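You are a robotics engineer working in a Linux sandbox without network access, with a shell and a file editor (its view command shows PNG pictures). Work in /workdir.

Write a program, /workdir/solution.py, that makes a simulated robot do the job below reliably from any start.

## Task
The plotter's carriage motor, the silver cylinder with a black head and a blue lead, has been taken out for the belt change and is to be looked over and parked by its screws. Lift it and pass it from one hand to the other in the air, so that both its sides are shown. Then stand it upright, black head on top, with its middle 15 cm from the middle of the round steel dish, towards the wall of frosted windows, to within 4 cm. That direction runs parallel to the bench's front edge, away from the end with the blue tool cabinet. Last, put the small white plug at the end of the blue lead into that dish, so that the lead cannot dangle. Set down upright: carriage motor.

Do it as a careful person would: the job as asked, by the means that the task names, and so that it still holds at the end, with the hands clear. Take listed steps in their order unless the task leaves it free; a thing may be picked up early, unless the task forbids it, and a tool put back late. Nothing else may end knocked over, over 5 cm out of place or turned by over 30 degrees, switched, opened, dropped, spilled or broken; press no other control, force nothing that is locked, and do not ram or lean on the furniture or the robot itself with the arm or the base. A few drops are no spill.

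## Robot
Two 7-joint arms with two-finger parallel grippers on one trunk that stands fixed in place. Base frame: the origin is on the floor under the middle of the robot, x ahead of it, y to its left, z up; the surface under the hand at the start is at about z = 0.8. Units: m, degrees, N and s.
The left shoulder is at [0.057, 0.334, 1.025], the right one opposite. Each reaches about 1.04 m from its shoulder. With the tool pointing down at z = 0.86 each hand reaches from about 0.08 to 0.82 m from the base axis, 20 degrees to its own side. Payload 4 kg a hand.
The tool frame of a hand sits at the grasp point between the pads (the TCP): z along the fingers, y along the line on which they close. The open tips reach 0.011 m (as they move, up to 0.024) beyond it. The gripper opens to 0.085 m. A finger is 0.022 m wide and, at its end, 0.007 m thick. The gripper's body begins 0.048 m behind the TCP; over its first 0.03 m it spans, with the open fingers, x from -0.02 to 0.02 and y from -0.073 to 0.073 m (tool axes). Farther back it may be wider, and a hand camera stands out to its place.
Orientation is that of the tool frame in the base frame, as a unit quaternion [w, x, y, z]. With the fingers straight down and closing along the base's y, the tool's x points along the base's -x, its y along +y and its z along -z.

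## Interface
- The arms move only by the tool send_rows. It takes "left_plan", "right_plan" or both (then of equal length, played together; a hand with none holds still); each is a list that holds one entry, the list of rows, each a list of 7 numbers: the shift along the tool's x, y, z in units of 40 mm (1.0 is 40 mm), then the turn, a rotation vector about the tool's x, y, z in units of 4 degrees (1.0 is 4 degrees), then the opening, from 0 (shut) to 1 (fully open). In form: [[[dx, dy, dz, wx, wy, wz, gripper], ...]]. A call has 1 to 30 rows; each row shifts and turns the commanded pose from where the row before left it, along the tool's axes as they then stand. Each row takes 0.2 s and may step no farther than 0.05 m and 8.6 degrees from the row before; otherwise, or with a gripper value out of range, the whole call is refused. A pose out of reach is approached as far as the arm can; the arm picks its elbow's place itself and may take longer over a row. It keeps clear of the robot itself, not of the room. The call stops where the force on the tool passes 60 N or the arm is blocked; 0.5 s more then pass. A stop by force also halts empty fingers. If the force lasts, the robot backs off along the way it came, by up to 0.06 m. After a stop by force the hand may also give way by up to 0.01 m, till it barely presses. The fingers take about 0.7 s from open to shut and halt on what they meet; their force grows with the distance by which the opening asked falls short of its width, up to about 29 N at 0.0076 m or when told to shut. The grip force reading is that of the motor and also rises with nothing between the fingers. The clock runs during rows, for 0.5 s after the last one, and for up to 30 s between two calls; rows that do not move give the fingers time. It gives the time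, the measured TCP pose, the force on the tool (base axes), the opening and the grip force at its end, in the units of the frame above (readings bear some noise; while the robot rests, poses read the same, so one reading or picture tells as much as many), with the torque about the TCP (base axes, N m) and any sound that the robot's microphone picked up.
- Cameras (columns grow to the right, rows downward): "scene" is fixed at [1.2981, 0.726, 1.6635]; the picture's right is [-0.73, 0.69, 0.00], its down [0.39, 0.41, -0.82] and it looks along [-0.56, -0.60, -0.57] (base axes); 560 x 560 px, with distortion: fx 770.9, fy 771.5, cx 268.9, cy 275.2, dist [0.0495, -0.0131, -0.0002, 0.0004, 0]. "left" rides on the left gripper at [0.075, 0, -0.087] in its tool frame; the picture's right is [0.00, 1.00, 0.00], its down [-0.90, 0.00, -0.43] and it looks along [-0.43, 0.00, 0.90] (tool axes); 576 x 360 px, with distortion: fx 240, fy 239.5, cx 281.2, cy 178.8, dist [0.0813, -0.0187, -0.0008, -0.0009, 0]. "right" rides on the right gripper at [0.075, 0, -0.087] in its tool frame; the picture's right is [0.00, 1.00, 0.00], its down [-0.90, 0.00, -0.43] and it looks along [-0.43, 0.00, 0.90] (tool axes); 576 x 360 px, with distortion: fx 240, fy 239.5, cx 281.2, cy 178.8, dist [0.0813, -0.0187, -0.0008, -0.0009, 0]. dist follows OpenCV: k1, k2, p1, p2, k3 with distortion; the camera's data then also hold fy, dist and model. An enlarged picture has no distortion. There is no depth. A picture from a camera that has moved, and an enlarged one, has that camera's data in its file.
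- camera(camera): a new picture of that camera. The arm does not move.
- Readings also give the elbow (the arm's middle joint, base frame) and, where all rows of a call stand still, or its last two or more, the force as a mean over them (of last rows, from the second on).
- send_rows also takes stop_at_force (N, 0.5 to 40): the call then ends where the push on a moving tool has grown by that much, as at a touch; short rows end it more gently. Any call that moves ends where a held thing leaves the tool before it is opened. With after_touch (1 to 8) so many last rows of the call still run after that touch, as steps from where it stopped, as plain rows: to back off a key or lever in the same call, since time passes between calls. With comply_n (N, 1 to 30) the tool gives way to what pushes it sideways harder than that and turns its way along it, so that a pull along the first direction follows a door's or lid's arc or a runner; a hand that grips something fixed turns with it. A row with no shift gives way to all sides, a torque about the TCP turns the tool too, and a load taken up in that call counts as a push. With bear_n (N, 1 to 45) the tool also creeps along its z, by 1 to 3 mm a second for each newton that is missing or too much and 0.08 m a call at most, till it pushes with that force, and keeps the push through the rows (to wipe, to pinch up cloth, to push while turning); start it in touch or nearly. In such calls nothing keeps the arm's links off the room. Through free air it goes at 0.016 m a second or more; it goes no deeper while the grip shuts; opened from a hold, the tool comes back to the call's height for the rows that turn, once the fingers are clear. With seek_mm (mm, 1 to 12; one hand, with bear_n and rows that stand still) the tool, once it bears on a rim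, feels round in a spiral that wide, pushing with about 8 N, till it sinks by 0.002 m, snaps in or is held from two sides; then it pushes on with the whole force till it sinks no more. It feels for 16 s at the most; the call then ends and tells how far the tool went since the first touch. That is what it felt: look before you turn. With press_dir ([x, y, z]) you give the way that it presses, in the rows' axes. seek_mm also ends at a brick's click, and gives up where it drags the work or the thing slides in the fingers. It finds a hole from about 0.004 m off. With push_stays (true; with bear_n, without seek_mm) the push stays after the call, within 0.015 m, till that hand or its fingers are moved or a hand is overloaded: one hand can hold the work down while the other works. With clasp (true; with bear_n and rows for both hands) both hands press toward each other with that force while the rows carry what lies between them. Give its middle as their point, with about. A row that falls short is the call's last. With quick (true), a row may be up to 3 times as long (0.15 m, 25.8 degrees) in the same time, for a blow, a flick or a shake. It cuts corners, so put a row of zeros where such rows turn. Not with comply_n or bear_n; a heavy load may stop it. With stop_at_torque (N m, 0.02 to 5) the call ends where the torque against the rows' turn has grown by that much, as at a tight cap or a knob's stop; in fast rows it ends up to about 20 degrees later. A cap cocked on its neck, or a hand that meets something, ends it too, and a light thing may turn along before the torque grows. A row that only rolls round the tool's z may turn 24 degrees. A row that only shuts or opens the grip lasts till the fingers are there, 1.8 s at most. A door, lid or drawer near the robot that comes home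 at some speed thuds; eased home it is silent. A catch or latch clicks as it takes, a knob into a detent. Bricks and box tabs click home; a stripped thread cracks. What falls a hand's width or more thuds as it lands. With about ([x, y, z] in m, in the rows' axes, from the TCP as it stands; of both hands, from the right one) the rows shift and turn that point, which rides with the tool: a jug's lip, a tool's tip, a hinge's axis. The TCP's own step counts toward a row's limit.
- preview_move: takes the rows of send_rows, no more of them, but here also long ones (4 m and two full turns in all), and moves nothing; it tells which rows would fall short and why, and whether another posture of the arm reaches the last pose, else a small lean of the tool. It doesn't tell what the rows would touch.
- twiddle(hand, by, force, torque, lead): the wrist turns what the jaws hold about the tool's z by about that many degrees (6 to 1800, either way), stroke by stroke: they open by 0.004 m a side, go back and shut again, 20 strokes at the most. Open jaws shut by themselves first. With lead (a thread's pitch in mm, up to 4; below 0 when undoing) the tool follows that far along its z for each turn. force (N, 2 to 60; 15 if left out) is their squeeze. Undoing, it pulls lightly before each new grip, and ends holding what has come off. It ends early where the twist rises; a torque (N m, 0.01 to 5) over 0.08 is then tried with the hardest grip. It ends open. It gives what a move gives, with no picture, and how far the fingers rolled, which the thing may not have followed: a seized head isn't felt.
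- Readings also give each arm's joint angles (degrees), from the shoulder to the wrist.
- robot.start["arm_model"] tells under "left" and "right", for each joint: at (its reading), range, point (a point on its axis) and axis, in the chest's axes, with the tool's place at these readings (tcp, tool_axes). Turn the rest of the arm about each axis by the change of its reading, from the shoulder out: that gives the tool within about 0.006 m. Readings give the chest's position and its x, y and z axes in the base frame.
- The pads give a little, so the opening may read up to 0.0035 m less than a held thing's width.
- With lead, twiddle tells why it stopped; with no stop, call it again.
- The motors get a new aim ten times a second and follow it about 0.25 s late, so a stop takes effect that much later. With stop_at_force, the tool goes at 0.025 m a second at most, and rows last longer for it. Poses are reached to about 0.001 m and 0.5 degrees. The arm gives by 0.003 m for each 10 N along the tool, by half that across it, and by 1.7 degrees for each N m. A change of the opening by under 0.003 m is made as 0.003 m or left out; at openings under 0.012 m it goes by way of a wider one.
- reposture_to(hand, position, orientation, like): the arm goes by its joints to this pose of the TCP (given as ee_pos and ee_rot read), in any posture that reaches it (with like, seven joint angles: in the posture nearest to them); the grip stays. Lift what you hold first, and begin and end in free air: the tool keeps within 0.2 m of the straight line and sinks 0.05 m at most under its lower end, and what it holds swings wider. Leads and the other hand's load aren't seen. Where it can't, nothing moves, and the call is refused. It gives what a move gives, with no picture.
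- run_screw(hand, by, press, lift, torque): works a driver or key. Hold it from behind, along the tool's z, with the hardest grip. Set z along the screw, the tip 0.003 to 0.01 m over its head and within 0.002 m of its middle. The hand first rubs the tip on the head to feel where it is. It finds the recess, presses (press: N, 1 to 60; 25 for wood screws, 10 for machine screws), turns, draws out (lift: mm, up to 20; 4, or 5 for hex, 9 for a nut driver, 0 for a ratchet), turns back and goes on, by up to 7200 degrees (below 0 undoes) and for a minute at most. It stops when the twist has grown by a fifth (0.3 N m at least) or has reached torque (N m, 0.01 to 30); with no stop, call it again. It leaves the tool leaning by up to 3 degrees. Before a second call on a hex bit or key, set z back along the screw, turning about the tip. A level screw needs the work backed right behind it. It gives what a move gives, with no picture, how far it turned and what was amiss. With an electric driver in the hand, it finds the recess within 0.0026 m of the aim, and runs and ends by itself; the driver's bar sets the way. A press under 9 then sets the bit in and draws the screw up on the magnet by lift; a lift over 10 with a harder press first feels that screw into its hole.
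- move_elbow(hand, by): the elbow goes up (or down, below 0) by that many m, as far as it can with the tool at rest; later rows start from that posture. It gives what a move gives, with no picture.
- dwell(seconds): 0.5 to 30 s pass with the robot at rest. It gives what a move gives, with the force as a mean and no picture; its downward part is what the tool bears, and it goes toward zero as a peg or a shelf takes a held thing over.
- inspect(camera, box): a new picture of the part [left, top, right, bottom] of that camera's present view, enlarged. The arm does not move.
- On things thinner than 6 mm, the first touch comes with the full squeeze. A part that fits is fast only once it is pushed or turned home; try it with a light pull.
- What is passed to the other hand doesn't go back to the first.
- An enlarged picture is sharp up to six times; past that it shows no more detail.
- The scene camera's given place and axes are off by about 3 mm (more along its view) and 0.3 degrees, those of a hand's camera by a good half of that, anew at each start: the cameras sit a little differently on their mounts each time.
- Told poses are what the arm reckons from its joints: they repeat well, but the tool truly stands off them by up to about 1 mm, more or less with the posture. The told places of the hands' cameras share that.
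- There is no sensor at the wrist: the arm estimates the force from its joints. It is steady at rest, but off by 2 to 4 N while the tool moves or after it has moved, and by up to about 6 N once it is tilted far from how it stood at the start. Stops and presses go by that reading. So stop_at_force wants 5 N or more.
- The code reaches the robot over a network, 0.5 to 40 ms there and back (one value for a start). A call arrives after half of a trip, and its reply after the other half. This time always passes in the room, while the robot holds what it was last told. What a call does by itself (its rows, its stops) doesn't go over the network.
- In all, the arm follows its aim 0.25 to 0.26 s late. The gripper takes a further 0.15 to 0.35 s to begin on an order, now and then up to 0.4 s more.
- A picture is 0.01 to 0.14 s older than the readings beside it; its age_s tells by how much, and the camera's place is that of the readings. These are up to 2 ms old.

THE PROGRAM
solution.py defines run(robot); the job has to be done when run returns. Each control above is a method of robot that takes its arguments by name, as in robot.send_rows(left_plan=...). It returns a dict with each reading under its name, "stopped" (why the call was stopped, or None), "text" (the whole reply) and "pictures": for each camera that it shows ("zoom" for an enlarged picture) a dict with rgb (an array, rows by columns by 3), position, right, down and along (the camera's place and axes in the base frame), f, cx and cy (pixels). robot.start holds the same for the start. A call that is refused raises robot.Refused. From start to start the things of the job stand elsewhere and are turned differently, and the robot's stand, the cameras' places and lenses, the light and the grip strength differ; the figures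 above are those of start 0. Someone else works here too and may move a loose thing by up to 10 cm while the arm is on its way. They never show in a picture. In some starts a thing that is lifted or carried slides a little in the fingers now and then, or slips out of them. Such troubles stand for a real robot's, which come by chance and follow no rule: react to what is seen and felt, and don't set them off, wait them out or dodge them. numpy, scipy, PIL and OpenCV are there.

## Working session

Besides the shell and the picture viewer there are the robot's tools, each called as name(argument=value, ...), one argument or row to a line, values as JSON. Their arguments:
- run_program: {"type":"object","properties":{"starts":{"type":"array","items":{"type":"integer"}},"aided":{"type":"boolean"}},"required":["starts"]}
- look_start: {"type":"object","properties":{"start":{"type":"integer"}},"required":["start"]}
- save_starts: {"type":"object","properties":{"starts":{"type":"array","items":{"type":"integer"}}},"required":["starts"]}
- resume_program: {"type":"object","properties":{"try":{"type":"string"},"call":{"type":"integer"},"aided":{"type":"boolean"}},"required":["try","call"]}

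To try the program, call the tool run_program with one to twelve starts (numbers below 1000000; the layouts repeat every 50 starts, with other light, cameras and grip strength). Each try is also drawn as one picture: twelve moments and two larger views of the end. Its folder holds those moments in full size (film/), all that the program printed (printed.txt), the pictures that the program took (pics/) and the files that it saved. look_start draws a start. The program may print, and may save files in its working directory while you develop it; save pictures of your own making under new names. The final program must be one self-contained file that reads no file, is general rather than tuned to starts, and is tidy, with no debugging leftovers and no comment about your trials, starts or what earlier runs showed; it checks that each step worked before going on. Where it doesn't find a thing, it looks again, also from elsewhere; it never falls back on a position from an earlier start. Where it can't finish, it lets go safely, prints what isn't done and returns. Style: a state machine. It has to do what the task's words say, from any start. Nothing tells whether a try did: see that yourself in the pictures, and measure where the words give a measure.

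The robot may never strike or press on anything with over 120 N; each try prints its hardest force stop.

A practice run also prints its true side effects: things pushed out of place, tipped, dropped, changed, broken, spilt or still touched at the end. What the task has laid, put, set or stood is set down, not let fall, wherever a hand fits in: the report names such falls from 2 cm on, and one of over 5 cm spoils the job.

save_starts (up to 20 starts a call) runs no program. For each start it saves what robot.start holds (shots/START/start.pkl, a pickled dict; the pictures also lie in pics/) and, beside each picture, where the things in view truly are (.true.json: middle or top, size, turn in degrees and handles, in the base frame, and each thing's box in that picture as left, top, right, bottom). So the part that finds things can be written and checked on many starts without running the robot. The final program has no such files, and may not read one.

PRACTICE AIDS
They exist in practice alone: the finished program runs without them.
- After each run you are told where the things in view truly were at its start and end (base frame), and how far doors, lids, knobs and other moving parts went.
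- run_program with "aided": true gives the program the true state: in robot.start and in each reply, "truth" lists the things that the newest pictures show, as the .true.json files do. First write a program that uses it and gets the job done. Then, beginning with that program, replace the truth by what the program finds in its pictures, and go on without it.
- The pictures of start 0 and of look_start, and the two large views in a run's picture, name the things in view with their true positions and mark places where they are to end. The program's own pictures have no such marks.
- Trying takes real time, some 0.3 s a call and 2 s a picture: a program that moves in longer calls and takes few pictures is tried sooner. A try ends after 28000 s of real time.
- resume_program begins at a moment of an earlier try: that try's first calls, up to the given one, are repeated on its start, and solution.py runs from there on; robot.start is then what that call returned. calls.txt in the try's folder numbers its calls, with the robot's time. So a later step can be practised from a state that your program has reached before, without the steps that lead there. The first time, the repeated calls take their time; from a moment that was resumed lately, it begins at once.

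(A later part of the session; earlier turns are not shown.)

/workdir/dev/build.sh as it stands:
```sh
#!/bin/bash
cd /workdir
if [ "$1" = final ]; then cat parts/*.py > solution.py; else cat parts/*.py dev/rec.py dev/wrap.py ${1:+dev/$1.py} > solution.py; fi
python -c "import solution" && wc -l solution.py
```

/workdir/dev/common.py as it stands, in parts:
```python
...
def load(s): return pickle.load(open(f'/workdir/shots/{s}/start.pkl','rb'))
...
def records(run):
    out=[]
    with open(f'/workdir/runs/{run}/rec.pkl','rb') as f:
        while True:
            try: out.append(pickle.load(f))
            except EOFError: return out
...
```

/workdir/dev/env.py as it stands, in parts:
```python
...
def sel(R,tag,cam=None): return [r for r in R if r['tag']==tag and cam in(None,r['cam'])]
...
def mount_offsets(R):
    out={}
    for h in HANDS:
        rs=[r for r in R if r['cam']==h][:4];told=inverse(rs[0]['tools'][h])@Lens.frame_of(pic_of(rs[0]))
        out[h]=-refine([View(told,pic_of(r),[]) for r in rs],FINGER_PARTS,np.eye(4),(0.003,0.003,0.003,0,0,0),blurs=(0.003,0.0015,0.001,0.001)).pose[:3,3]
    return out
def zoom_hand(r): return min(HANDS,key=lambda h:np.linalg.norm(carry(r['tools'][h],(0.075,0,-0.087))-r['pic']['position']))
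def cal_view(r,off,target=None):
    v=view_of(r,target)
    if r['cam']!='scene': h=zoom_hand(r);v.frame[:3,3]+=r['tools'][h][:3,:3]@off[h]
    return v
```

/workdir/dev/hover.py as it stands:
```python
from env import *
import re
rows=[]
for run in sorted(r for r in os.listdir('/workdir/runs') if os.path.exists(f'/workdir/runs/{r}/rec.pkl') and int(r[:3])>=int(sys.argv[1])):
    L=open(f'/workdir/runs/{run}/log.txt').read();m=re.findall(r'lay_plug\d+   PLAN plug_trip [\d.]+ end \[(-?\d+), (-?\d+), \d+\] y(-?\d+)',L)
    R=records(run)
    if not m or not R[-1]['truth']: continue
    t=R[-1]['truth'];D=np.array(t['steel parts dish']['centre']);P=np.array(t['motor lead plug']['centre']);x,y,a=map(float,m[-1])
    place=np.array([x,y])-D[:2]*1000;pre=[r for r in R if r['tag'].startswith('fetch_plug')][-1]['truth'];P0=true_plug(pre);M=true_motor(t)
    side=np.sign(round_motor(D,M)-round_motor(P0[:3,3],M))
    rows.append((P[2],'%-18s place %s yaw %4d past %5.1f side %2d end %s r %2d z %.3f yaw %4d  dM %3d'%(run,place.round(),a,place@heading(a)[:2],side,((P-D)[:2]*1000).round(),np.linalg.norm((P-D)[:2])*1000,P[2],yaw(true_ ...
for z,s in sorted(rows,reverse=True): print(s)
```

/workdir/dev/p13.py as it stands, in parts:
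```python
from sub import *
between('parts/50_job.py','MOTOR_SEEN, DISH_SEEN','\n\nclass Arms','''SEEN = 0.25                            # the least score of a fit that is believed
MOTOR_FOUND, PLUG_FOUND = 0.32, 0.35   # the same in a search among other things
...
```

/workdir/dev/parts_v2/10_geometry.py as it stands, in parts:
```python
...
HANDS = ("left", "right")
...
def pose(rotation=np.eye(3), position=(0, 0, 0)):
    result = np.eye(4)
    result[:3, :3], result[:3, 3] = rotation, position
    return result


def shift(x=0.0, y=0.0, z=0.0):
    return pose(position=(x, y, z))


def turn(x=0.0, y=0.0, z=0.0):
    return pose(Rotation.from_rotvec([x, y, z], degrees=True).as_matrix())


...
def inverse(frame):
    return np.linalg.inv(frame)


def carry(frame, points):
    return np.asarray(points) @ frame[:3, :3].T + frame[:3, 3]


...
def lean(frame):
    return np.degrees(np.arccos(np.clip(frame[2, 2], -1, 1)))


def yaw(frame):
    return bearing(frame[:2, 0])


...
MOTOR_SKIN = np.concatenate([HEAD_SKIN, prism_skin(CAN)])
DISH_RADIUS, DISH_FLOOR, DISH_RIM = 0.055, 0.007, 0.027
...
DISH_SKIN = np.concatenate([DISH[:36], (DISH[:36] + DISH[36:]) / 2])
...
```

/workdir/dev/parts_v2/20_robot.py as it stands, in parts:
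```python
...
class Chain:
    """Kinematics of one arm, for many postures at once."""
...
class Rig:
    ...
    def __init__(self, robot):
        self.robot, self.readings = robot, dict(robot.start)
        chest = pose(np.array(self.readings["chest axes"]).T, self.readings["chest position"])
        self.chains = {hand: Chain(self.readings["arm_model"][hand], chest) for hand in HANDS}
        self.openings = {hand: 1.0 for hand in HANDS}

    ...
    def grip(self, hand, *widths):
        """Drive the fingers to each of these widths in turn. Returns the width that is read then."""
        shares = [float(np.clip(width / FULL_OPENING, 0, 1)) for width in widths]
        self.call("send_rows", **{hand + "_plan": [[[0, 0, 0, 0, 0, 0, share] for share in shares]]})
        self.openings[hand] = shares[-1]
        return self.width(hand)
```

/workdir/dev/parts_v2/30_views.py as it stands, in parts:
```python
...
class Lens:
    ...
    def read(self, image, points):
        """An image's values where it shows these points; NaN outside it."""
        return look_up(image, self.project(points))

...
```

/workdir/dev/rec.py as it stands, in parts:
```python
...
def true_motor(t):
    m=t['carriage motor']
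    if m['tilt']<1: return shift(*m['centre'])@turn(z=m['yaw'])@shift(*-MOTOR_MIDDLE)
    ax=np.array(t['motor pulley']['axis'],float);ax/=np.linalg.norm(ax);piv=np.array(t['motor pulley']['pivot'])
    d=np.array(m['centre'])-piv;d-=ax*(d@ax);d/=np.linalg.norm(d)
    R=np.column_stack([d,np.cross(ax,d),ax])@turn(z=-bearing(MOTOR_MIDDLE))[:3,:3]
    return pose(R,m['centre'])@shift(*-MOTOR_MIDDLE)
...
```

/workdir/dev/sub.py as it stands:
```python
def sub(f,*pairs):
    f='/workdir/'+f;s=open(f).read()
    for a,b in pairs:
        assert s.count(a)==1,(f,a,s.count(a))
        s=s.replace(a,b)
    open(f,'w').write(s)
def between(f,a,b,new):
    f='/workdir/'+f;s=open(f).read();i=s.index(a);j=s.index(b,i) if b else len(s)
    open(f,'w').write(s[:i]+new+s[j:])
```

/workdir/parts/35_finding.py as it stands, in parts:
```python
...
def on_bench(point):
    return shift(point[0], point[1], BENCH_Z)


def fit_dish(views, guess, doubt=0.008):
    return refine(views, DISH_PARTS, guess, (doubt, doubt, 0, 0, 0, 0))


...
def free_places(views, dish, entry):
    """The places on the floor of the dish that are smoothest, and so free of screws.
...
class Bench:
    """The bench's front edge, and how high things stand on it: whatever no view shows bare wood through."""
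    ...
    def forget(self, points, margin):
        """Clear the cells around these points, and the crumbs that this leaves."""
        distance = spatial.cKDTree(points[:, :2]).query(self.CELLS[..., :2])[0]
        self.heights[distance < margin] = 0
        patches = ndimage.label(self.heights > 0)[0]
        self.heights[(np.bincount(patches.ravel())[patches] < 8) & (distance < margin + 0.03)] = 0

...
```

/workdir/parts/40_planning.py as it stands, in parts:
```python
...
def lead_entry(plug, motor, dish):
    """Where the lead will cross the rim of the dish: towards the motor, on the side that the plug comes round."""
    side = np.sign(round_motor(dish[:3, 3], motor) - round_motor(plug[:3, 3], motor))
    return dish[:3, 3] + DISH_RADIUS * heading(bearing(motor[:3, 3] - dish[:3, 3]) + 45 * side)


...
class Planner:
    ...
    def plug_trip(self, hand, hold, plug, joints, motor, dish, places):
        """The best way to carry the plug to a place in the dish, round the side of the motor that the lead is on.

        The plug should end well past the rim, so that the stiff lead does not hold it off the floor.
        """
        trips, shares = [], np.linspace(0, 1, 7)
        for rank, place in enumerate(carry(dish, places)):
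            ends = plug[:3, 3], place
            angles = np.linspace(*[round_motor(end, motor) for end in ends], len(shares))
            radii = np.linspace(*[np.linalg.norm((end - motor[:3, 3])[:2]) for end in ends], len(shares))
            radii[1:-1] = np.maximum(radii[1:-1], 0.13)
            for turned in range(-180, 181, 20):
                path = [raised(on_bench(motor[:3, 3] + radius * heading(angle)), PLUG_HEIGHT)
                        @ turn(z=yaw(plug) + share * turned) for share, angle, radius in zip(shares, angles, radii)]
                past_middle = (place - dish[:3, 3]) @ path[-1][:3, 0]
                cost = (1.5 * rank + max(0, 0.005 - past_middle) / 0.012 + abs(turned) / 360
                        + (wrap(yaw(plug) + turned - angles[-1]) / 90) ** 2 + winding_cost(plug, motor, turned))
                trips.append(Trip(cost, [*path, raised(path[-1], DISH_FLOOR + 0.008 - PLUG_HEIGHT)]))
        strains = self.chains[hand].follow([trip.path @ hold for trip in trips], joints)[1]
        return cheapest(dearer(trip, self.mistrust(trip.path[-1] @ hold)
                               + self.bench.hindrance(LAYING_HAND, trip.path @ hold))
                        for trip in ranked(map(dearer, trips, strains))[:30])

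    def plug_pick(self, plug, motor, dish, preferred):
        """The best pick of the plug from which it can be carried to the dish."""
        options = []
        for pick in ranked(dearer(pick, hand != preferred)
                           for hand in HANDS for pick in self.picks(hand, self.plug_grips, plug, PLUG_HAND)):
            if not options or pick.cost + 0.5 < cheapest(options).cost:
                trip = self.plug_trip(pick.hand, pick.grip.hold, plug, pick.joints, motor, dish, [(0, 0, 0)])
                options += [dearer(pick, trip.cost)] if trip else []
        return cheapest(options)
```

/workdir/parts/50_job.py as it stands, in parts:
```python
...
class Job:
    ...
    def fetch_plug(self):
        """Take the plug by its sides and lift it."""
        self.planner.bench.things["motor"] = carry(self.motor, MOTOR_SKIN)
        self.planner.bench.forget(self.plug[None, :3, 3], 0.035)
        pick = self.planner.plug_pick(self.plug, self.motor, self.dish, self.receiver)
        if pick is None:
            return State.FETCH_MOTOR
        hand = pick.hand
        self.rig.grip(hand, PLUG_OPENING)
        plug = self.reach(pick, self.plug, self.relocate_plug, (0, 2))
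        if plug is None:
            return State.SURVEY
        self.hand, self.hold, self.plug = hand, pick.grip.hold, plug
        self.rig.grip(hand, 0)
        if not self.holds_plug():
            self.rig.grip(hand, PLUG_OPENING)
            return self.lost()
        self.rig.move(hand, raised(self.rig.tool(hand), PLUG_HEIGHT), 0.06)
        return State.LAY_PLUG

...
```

run_program(
  starts=[751588,912218,2051],
  aided=true,
)

```text
start 751588: the program ran to its end; ended at 276 s after 160 calls; force stops 0; side effects: none; picture: runs/033_start751588/film.png
truly, at the start (base frame, m): carriage motor middle [0.855, 0.016, 0.859], turned 13.0 degrees; service bench top [0.77, 0.02, 0.8], turned -90.0 degrees; motor lead plug middle [0.758, -0.166, 0.806], turned -167.0 degrees; steel parts dish middle [0.63, -0.13, 0.813], turned -90.0 degrees; cover screw middle [0.62, -0.133, 0.807], turned -135.0 degrees; cover screw middle [0.64, -0.149, 0.807], turned 100.0 degrees; cover screw middle [0.639, -0.108, 0.807], turned -130.0 degrees; star screwdriver middle [0.584, -0.4, 0.813], turned -90.0 degrees
truly, at the end (base frame, m): carriage motor middle [0.634, 0.025, 0.859], turned -15.0 degrees; service bench top [0.77, 0.02, 0.8], turned -90.0 degrees; motor lead plug middle [0.613, -0.11, 0.823], turned -148.0 degrees; steel parts dish middle [0.63, -0.13, 0.813], turned -90.0 degrees; star screwdriver middle [0.584, -0.4, 0.813], turned -90.0 degrees
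truly, parts that move: motor pulley turns from 0 (shut) to 360 (open) degrees: -0 at the start, -0 to -0 on the way, 0 at the end; volts dial turns from 0 (shut) to 240 (open) degrees: 0 at the start, 0 to 0 on the way, 0 at the end; middle bench drawer slides from 0 (shut) to 330 (open) mm: 0 at the start, 0 to 0 on the way, 0 at the end; left bench drawer slides from 0 (shut) to 330 (open) mm: 0 at the start, 0 to 0 on the way, 0 at the end
s fm cm pm sm s fp lp s f t276

start 912218: the program ran to its end; ended at 267 s after 159 calls; force stops 0; side effects: none; picture: runs/033_start912218/film.png
truly, at the start (base frame, m): carriage motor middle [0.73, -0.031, 0.859], turned -58.0 degrees; service bench top [0.72, 0.07, 0.8], turned -90.0 degrees; motor lead plug middle [0.527, 0.001, 0.806], turned 122.0 degrees; steel parts dish middle [0.58, -0.08, 0.813], turned -90.0 degrees; cover screw middle [0.57, -0.083, 0.807], turned -135.0 degrees; cover screw middle [0.59, -0.099, 0.807], turned 100.0 degrees; left mount screw middle [0.696, -0.015, 0.908], turned -58.0 degrees; motor pulley middle [0.712, -0.03, 0.92], turned to -0.0 degrees (shut 0.0, open 360.0); cover screw middle [0.589, -0.058, 0.807], turned -130.0 degrees; sponge middle [0.735, 0.35, 0.816]; motor lead middle [0.639, 0.046, 0.803]; tension spring middle [0.77, -0.022, 0.912], turned -58.0 degrees; star screwdriver middle [0.534, -0.35, 0.813], turned -90.0 degrees; foam swab middle [0.695, -0.242, 0.806], turned -87.0 degrees; middle bench drawer middle [0.56, 0.07, 0.691], slid to 0.0 (shut 0.0, open 0.33); left bench drawer middle [0.56, 0.491, 0.691], slid to 0.0 (shut 0.0, open 0.33)
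truly, at the end (base frame, m): carriage motor middle [0.581, 0.074, 0.859], turned -13.0 degrees; service bench top [0.72, 0.07, 0.8], turned -90.0 degrees; motor lead plug middle [0.572, -0.062, 0.813], turned 136.0 degrees; steel parts dish middle [0.58, -0.08, 0.813], turned -90.0 degrees; star screwdriver middle [0.534, -0.35, 0.813], turned -90.0 degrees
truly, parts that move: motor pulley turns from 0 (shut) to 360 (open) degrees: -0 at the start, -0 to -0 on the way, -0 at the end; middle bench drawer slides from 0 (shut) to 330 (open) mm: 0 at the start, 0 to 0 on the way, 0 at the end; left bench drawer slides from 0 (shut) to 330 (open) mm: 0 at the start, 0 to 0 on the way, 0 at the end; volts dial turns from 0 (shut) to 240 (open) degrees: 0 at the start, 0 to 0 on the way, 0 at the end; tester power switch turns from -12 (shut) to 12 (open) degrees: -12 at the start, -12 to -12 on the way, -12 at the end; right bench drawer slides from 0 (shut) to 330 (open) mm: 0 at the start, 0 to 0 on the way, 0 at the end
s fm cm pm sm s fp lp s f t267

start 2051: the program ran to its end; ended at 269 s after 166 calls; force stops 0; side effects: none; picture: runs/033_start2051/film.png
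truly, at the start (base frame, m): carriage motor middle [0.751, -0.034, 0.859], turned -42.0 degrees; service bench top [0.72, 0.02, 0.8], turned -90.0 degrees; motor lead plug middle [0.547, -0.06, 0.806], turned 138.0 degrees; steel parts dish middle [0.58, -0.13, 0.813], turned -90.0 degrees; cover screw middle [0.57, -0.133, 0.807], turned -135.0 degrees; cover screw middle [0.59, -0.149, 0.807], turned 100.0 degrees; cover screw middle [0.589, -0.108, 0.807], turned -130.0 degrees; motor lead middle [0.642, 0.014, 0.803]; star screwdriver middle [0.534, -0.4, 0.813], turned -90.0 degrees; left mount screw middle [0.714, -0.028, 0.908], turned -42.0 degrees; rear mount screw middle [0.744, -0.006, 0.908], turned -42.0 degrees; motor pulley middle [0.734, -0.038, 0.92], turned to -0.0 degrees (shut 0.0, open 360.0); foam swab middle [0.695, -0.292, 0.806], turned -87.0 degrees; right mount screw middle [0.752, -0.045, 0.908], turned -42.0 degrees; sponge middle [0.735, 0.3, 0.816]; middle bench drawer middle [0.56, 0.02, 0.691], slid to 0.0 (shut 0.0, open 0.33)
truly, at the end (base frame, m): carriage motor middle [0.585, 0.028, 0.859], turned -13.0 degrees; service bench top [0.72, 0.02, 0.8], turned -90.0 degrees; motor lead plug middle [0.572, -0.114, 0.813], turned 124.0 degrees; steel parts dish middle [0.58, -0.13, 0.813], turned -90.0 degrees; star screwdriver middle [0.534, -0.4, 0.813], turned -90.0 degrees; felt oiler middle [0.678, -0.455, 0.807], turned -87.0 degrees
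truly, parts that move: motor pulley turns from 0 (shut) to 360 (open) degrees: -0 at the start, -0 to -0 on the way, 0 at the end; middle bench drawer slides from 0 (shut) to 330 (open) mm: 0 at the start, 0 to 0 on the way, 0 at the end; volts dial turns from 0 (shut) to 240 (open) degrees: 0 at the start, 0 to 0 on the way, 0 at the end; tester power switch turns from -12 (shut) to 12 (open) degrees: -12 at the start, -12 to -12 on the way, -12 at the end; left bench drawer slides from 0 (shut) to 330 (open) mm: 0 at the start, 0 to 0 on the way, 0 at the end; right bench drawer slides from 0 (shut) to 330 (open) mm: 0 at the start, 0 to 0 on the way, 0 at the end
s fm cm pm cm pm sm s fp lp s f t269
```

```bash
cd /workdir; grep -h "stand_motor.*fit_held\|stand_motor. ->\|PLAN stand\|PLAN plug\|fetch_plug.*fit_plug" runs/033*/log.txt | cut -c1-150; cd dev; python hover.py 33; cd ..; tail -45 runs/031_start751588/calls.txt | tr '\n' '|'
```

```text
123.6 stand_motor1    fit_held_motor 0.74 [580, 17, 899] y-27 t1 err(1,1,3 t1 y0)
123.6 stand_motor1   PLAN stand 0.1 end [572, 13, 800] y-15 t0
127.1 stand_motor1    fit_held_motor 0.75 [561, 39, 863] y-15 t1 err(0,2,3 t3 y-2)
140.0 stand_motor1 -> SURVEY cpu 1 w 0.0787 0.0851 true M [571, 16, 800] y-13 t0 P [0.494, 0.241, 0.806]
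172.1 fetch_plug1   PLAN plug_pick 1.5 left az0 p90
188.0 fetch_plug1    fit_plug 0.51 [493, 244, 800] y118 t0 err(-1,3,0 t0 y96)
190.9 fetch_plug1    fit_plug 0.48 [493, 245, 800] y112 t0 err(-1,4,0 t0 y91)
197.2 lay_plug1   PLAN plug_trip 1.2 end [568, -115, 815] y-167 t0
135.2 stand_motor1    fit_held_motor 0.50 [620, 50, 899] y-26 t11 err(2,1,1 t1 y-2)
135.2 stand_motor1   PLAN stand 0.1 end [622, 15, 800] y-15 t0
137.8 stand_motor1    fit_held_motor 0.47 [613, 42, 860] y-14 t1 err(2,3,0 t0 y-3)
150.1 stand_motor1 -> SURVEY cpu 1 w 0.0794 0.0851 true M [620, 14, 800] y-15 t0 P [0.526, 0.244, 0.806]
177.4 fetch_plug1   PLAN plug_pick 1.9 left az0 p75
192.9 fetch_plug1    fit_plug 0.45 [523, 250, 800] y123 t0 err(-3,6,0 t0 y93)
195.6 fetch_plug1    fit_plug 0.43 [522, 250, 800] y126 t0 err(-4,6,0 t0 y96)
201.8 lay_plug1   PLAN plug_trip 2.7 end [619, -114, 815] y-53 t0
128.0 stand_motor1    fit_held_motor 0.49 [569, 95, 896] y-45 t12 err(2,2,-1 t1 y-5)
128.0 stand_motor1   PLAN stand 0.1 end [571, 65, 800] y-15 t0
132.1 stand_motor1    fit_held_motor 0.44 [565, 92, 861] y-15 t2 err(1,3,-3 t2 y-7)
144.7 stand_motor1 -> SURVEY cpu 1 w 0.0792 0.0851 true M [567, 62, 800] y-13 t0 P [0.48, 0.293, 0.806]
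171.2 fetch_plug1   PLAN plug_pick 1.3 left az180 p90
188.1 fetch_plug1    fit_plug 0.52 [479, 296, 800] y112 t0 err(-1,3,0 t0 y96)
190.8 fetch_plug1    fit_plug 0.49 [479, 297, 800] y105 t0 err(-1,4,0 t0 y89)
196.9 lay_plug1   PLAN plug_trip 1.0 end [567, -64, 815] y-154 t0
033_start751588    place [-11.  16.] yaw  -53 past -19.4 side  1 end [-17.  20.] r 26 z 0.823 yaw   31  dM -15
033_start912218    place [-13.  16.] yaw -154 past   4.7 side  1 end [-8. 18.] r 19 z 0.813 yaw  136  dM -13
033_start2051      place [-12.  15.] yaw -167 past   8.3 side  1 end [-8. 16.] r 17 z 0.813 yaw  -55  dM -13
112 198.6 s camera|113 198.7 s camera|114 199.1 s preview_move|115 200.2 s send_rows|116 202.5 s send_rows|117 204.8 s send_rows|118 207.1 s send_rows|119 209.4 s send_rows|120 211.8 s send_rows|121 214.1 s send_rows|122 216.4 s send_rows|123 218.1 s send_rows|124 219.6 s send_rows|125 221.9 s send_rows|126 236.3 s reposture_to|127 237.8 s send_rows|128 237.8 s camera|129 237.8 s camera|130 237.9 s camera|131 241.3 s send_rows|132 241.3 s camera|133 241.3 s camera|134 243.5 s send_rows|135 243.5 s camera|136 243.5 s camera|137 246.6 s send_rows|138 246.7 s inspect|139 246.7 s inspect|140 252.8 s send_rows|141 252.8 s inspect|142 252.9 s inspect|143 255.1 s send_rows|144 255.1 s inspect|145 255.1 s inspect|146 257.6 s send_rows|147 257.6 s inspect|148 257.6 s inspect|149 260.9 s send_rows|150 260.9 s inspect|151 260.9 s inspect|152 262.1 s send_rows|153 262.2 s inspect|154 262.2 s inspect|155 267.1 s reposture_to|156 273.6 s reposture_to|
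```

```bash
cd /workdir/dev; export OMP_NUM_THREADS=1; cat > q1.py <<'E'
from env import *
import re,pickle
from multiprocessing import Pool
s=load(0);chest=pose(np.array(s["chest axes"]).T,s["chest position"]);chains={h:Chain(s['arm_model'][h],chest) for h in HANDS}
def one(run):
    R=records(run);tags=[r['tag'] for r in R]
    if not R[-1]['truth'] or not any(t.startswith('lay_plug') for t in tags): return None
    i=max(k for k,t in enumerate(tags) if t.startswith('fetch_plug'));j=max(k for k in range(i) if tags[k].startswith('survey'));S=sel(R,tags[j])
    off=mount_offsets(R);t=R[i]['truth']
    L=open(f'/workdir/runs/{run}/log.txt').read();m=re.findall(r'fetch_plug\d+ +fit_plug \S+ \[(-?\d+), (-?\d+), \d+\] y(-?\d+)',L)[-1]
    plug=shift(int(m[0])/1e3,int(m[1])/1e3,.8)@turn(z=int(m[2]));M=true_motor(t);dish=on_bench(t['steel parts dish']['centre'])
    wide=[cal_view(r,off) for r in S if r['cam']!='zoom'];Z=[cal_view(r,off,dish[:3,3]) for r in S if r['cam']=='zoom'][:2]
    dish=fit_dish(Z,dish).pose;b=Bench(wide);b.things['dish']=carry(dish,DISH_SKIN);b.forget(dish[None,:3,3],DISH_RADIUS+.03);b.forget(carry(M,MOTOR_SKIN),.04);b.things['motor']=carry(M,MOTOR_SKIN);b.forget(plug[None,:3,3],.035)
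    places=carry(inverse(dish),[*free_places(Z,dish,lead_entry(plug,M,dish)),dish[:3,3]])
    hand=zoom_hand([r for r in R if r['tag'].startswith('stand_motor') and r['cam']=='zoom'][-1])
    return dict(run=run,bench=b,plug=plug,motor=M,dish=dish,places=places,hand=hand)
runs=sorted(r for r in os.listdir('/workdir/runs') if os.path.exists(f'/workdir/runs/{r}/rec.pkl') and int(r[:3])>=21 and int(r[:3]) not in(24,26,27,28))
def safe(r):
    try: return one(r)
    except Exception as e: print(r,repr(e)[:80])
with Pool(2) as p: D=[d for d in p.map(safe,runs) if d]
pickle.dump(D,open('plugs.pkl','wb'));print(len(D))
E
python q1.py; cat > q2.py <<'E'
from env import *
import pickle,inspect,textwrap
from multiprocessing import Pool
s=load(0);chest=pose(np.array(s["chest axes"]).T,s["chest position"]);chains={h:Chain(s['arm_model'][h],chest) for h in HANDS}
D=pickle.load(open('plugs.pkl','rb'));src=open('/workdir/parts/40_planning.py').read()
def variant(*subs):
    t=src
    for a,b in subs: assert a in t,a;t=t.replace(a,b)
    g=dict(globals());exec(t,g);return g['Planner'](chains)
Q=("max(0, 0.005 - past_middle) / 0.012","(max(0, 0.005 - past_middle) / 0.012) ** 2")
P=("motor, dish, [(0, 0, 0)])","motor, dish, self.places)")
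V=[variant(),variant(Q),variant(Q,P)]
def one(d):
    out=[]
    for p in V:
        p.bench=d['bench'];p.places=d['places'];c=time.process_time();k=p.plug_pick(d['plug'],d['motor'],d['dish'],d['hand']);c=time.process_time()-c
        t=k and p.plug_trip(k.hand,k.grip.hold,d['plug'],k.joints,d['motor'],d['dish'],d['places'])
        if not t: out.append('None');continue
        e=t.path[-1];pl=(e-d['dish'])[:2,3]*1000
        out.append('%s p%d (%3d,%3d) y%4d past%3d c%.1f'%(k.hand[0],lean(k.grip.hold)-89.5,*pl,yaw(e),pl@e[:2,0],t.cost))
    return d['run'][2:].replace('_start',':'),out,c
with Pool(2) as p: R=p.map(one,D)
for r,o,c in R:
    if len({x[:-4] for x in o})>1: print('%-9s'%r,' | '.join(o),'%.1f'%c)
print(len(R),'min past',[min(int(o[k].split('past')[1][:3]) for _,o,_ in R) for k in range(3)])
E
time python q2.py
```

```text
44
1:10      l p75 (-11, 16) y-111 past-10 c1.9 | l p75 (  1,  4) y -51 past -1 c2.3 | l p75 (-11, 16) y-151 past  1 c0.8 1.9
1:13      l p75 (-11, 16) y-119 past -8 c1.7 | l p75 (-11, 16) y-119 past -8 c1.9 | l p75 (-11, 16) y-159 past  4 c0.9 2.1
1:14      l p90 (-11, 16) y-167 past  7 c1.0 | l p90 (-11, 16) y-147 past  0 c0.8 | l p90 (-11, 16) y-147 past  0 c0.8 1.5
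1:35      l p75 ( 19,  1) y  39 past 15 c2.8 | l p75 ( 19,  1) y  39 past 15 c2.8 | r p60 ( 19,  1) y  39 past 15 c2.7 3.2
1:37      r p60 (-19,  3) y-172 past 18 c2.8 | r p60 (-19,  3) y-172 past 18 c2.8 | r p48 ( 19,  1) y -31 past 15 c2.0 2.4
1:38      l p75 (-11, 16) y  10 past -8 c3.1 | l p75 (-11, 16) y  29 past -1 c2.9 | l p75 (-11, 16) y  29 past -1 c2.9 5.4
1:8       l p90 (-10, 17) y-169 past  6 c1.1 | l p90 (-10, 17) y-149 past  0 c1.0 | l p90 (-10, 17) y-149 past  0 c1.0 1.3
2:1003    r p60 (  2,  4) y -52 past -1 c2.4 | r p60 (  2,  4) y -52 past -1 c2.2 | r p75 (-10, 16) y-152 past  2 c1.8 3.7
2:1209    l p75 (-11, 16) y-133 past -4 c2.5 | l p75 (-11, 16) y-133 past -4 c2.3 | l p90 (-11, 16) y-153 past  2 c1.6 2.8
2:188     l p75 (-11, 16) y -19 past-15 c2.6 | l p75 (-11, 16) y  20 past -4 c2.5 | l p75 (-11, 16) y-158 past  4 c1.3 2.7
3:2000    r p75 ( 19,  0) y -61 past 10 c0.3 | r p75 ( 19,  0) y -81 past  3 c0.3 | r p90 ( 19,  0) y -81 past  3 c0.5 0.6
3:2274    r p75 ( 19,  1) y -53 past 10 c0.4 | r p75 ( 19,  1) y -74 past  4 c0.4 | r p75 ( 19,  1) y -74 past  4 c0.4 0.4
3:2380    r p75 (  4,  3) y -27 past  2 c2.7 | r p75 (  4,  3) y -46 past  0 c2.5 | r p90 (-11, 16) y-147 past  0 c1.5 2.9
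5:13      l p75 (-11, 16) y-118 past -8 c1.7 | l p75 (-11, 16) y-118 past -8 c1.9 | l p75 (-11, 16) y-158 past  4 c0.9 1.9
5:1311    l p60 ( 19,  0) y -10 past 18 c0.9 | l p60 ( 19,  0) y -10 past 18 c0.9 | l p48 ( 19,  0) y -10 past 18 c0.7 0.9
5:2165    r p75 ( 19,  1) y -58 past  9 c0.4 | r p75 ( 19,  1) y -78 past  2 c0.4 | r p75 ( 19,  1) y -78 past  2 c0.4 0.4
5:40      l p60 ( 19,  0) y -52 past 11 c0.4 | l p60 ( 19,  0) y -52 past 11 c0.4 | l p75 ( 19,  0) y -72 past  5 c0.4 0.6
9:1209    l p75 (-11, 16) y-134 past -3 c2.6 | l p75 (-11, 16) y-134 past -3 c2.4 | l p90 (-11, 16) y-154 past  2 c1.6 2.6
9:13      l p75 (-11, 16) y-130 past -5 c1.7 | l p75 (-11, 16) y-130 past -5 c1.6 | l p75 (-11, 16) y-150 past  1 c0.9 1.8
9:137     r p75 ( 19,  0) y -56 past 10 c0.8 | r p75 ( 19,  0) y -76 past  4 c0.8 | r p75 ( 19,  0) y -76 past  4 c0.8 2.5
9:5014    l p90 (-11, 16) y-167 past  7 c0.9 | l p90 (-11, 16) y-147 past  0 c0.7 | l p90 (-11, 16) y-147 past  0 c0.7 1.1
0:37      r p75 ( 19,  1) y -54 past 10 c0.8 | r p75 ( 19,  1) y -74 past  3 c0.8 | r p75 ( 19,  1) y -74 past  3 c0.8 2.5
3:2051    l p90 (-11, 16) y-167 past  7 c1.2 | l p90 (-11, 16) y-148 past  0 c1.0 | l p90 (-11, 16) y-148 past  0 c1.0 1.2
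3:751588  l p75 (-11, 16) y -54 past-19 c2.7 | l p75 (  2,  4) y -54 past -2 c2.5 | l p75 (-11, 16) y-154 past  2 c1.0 1.7
44 min past [-19, -8, -1]
real	1m56.545s
user	3m21.897s
sys	0m6.063s
```

```bash
cd /workdir/dev; export OMP_NUM_THREADS=1; sed -i 's/^V=.*/V=[variant(),variant(P)]/; s/for k in range(3)/for k in range(len(V))/' q2.py; python q2.py
```

```text
1:10      l p75 (-11, 16) y-111 past-10 c1.9 | l p75 (-11, 16) y-171 past  8 c0.9 1.8
1:13      l p75 (-11, 16) y-119 past -8 c1.7 | l p75 (-11, 16) y-159 past  4 c1.0 2.0
1:35      l p75 ( 19,  1) y  39 past 15 c2.8 | r p60 ( 19,  1) y  39 past 15 c2.7 2.8
1:37      r p60 (-19,  3) y-172 past 18 c2.8 | r p48 ( 19,  1) y -31 past 15 c2.0 2.2
1:8       l p90 (-10, 17) y-169 past  6 c1.1 | l p75 (-10, 17) y-169 past  6 c0.8 1.5
2:1003    r p60 (  2,  4) y -52 past -1 c2.4 | r p75 (-10, 16) y-152 past  2 c1.9 3.6
2:1209    l p75 (-11, 16) y-133 past -4 c2.5 | l p90 (-11, 16) y-153 past  2 c1.8 3.2
2:188     l p75 (-11, 16) y -19 past-15 c2.6 | l p75 (-11, 16) y-158 past  4 c1.4 2.7
3:2000    r p75 ( 19,  0) y -61 past 10 c0.3 | r p90 ( 19,  0) y -61 past 10 c0.5 0.8
3:2380    r p75 (  4,  3) y -27 past  2 c2.7 | r p90 (-11, 16) y-167 past  7 c1.5 3.1
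5:13      l p75 (-11, 16) y-118 past -8 c1.7 | l p75 (-11, 16) y-158 past  4 c0.9 1.9
5:1311    l p60 ( 19,  0) y -10 past 18 c0.9 | l p48 ( 19,  0) y -10 past 18 c0.7 1.0
5:40      l p60 ( 19,  0) y -52 past 11 c0.4 | l p75 ( 19,  0) y -72 past  5 c0.4 0.7
9:1209    l p75 (-11, 16) y-134 past -3 c2.6 | l p90 (-11, 16) y-154 past  2 c1.8 3.3
9:13      l p75 (-11, 16) y-130 past -5 c1.7 | l p75 (-11, 16) y-170 past  8 c0.9 1.9
3:751588  l p75 (-11, 16) y -54 past-19 c2.7 | l p75 (-11, 16) y-174 past  9 c1.1 1.8
44 min past [-19, -8]
```

```bash
cd /workdir; diff -r parts dev/parts_v2 >/dev/null; cat parts/*.py | diff - dev/final_v3.py; wc -l solution.py; ls runs | tail -4
```

```text
696,702c696,697
<     """Where the motor is now, given the hold that the hand last had on it. The first view is that hand's own.
< 
<     The can may slide and swing in the fingers. The head sits more firmly, but glare may spoil a far view of it.
<     """
<     if on_head(hold):
<         return best_of(refine(some, MOTOR_PARTS, tool @ inverse(hold), (0.003, 0.001, 0.003, 1, 1.5, 2), tool)
<                        for some in (views, views[:1]))
---
>     """Where the motor is now, given the hold that the hand last had on it."""
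>     holds = [hold] if on_head(hold) else subdivide([hold, seated(hold)], 2)
704c699
<                    for guess in subdivide([hold, seated(hold)], 2))
---
>                    for guess in holds)
1672 solution.py
032_start912218
033_start2051
033_start751588
033_start912218
```

```bash
cd /workdir; python - <<'E'
import sys;sys.path.insert(0,'dev')
from sub import sub
sub('parts/40_planning.py',
("1.5 * rank + max(0, 0.005 - past_middle) / 0.012 + abs(turned) / 360","1.5 * rank + (max(0, 0.008 - past_middle) / 0.012) ** 2 + abs(turned) / 360"),
('''    def plug_pick(self, plug, motor, dish, preferred):
        """The best pick of the plug from which it can be carried to the dish."""''','''    def plug_pick(self, plug, motor, dish, places, preferred):
        """The best pick of the plug from which it can be carried to one of the places in the dish."""'''),
("pick.joints, motor, dish, [(0, 0, 0)])","pick.joints, motor, dish, places)"))
sub('parts/50_job.py',("self.planner.plug_pick(self.plug, self.motor, self.dish, self.receiver)","self.planner.plug_pick(self.plug, self.motor, self.dish, self.places, self.receiver)"))
E
cd dev; export OMP_NUM_THREADS=1; sed -i "s/^V=.*/V=[variant()]/; s/d\['dish'\],d\['hand'\])/d['dish'],d['places'],d['hand'])/; s/    if len({x\[:-4\] for x in o})>1: print/    if int(o[0].split('past')[1][:3])<3 or c>4: print/" q2.py; python q2.py; cd ..; dev/build.sh
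```

```text
1:38      l p75 (-11, 16) y 130 past 19 c2.9 6.0
2:1003    r p75 (-10, 16) y-152 past  2 c1.9 3.6
2:1209    l p90 (-11, 16) y-153 past  2 c1.8 3.2
9:1209    l p90 (-11, 16) y-154 past  2 c1.8 3.2
9:8335    r p75 ( 19,  0) y  -8 past 18 c1.7 4.2
0:35      l p75 ( 19,  1) y  13 past 18 c1.9 4.6
44 min past [2]
1672 solution.py
```

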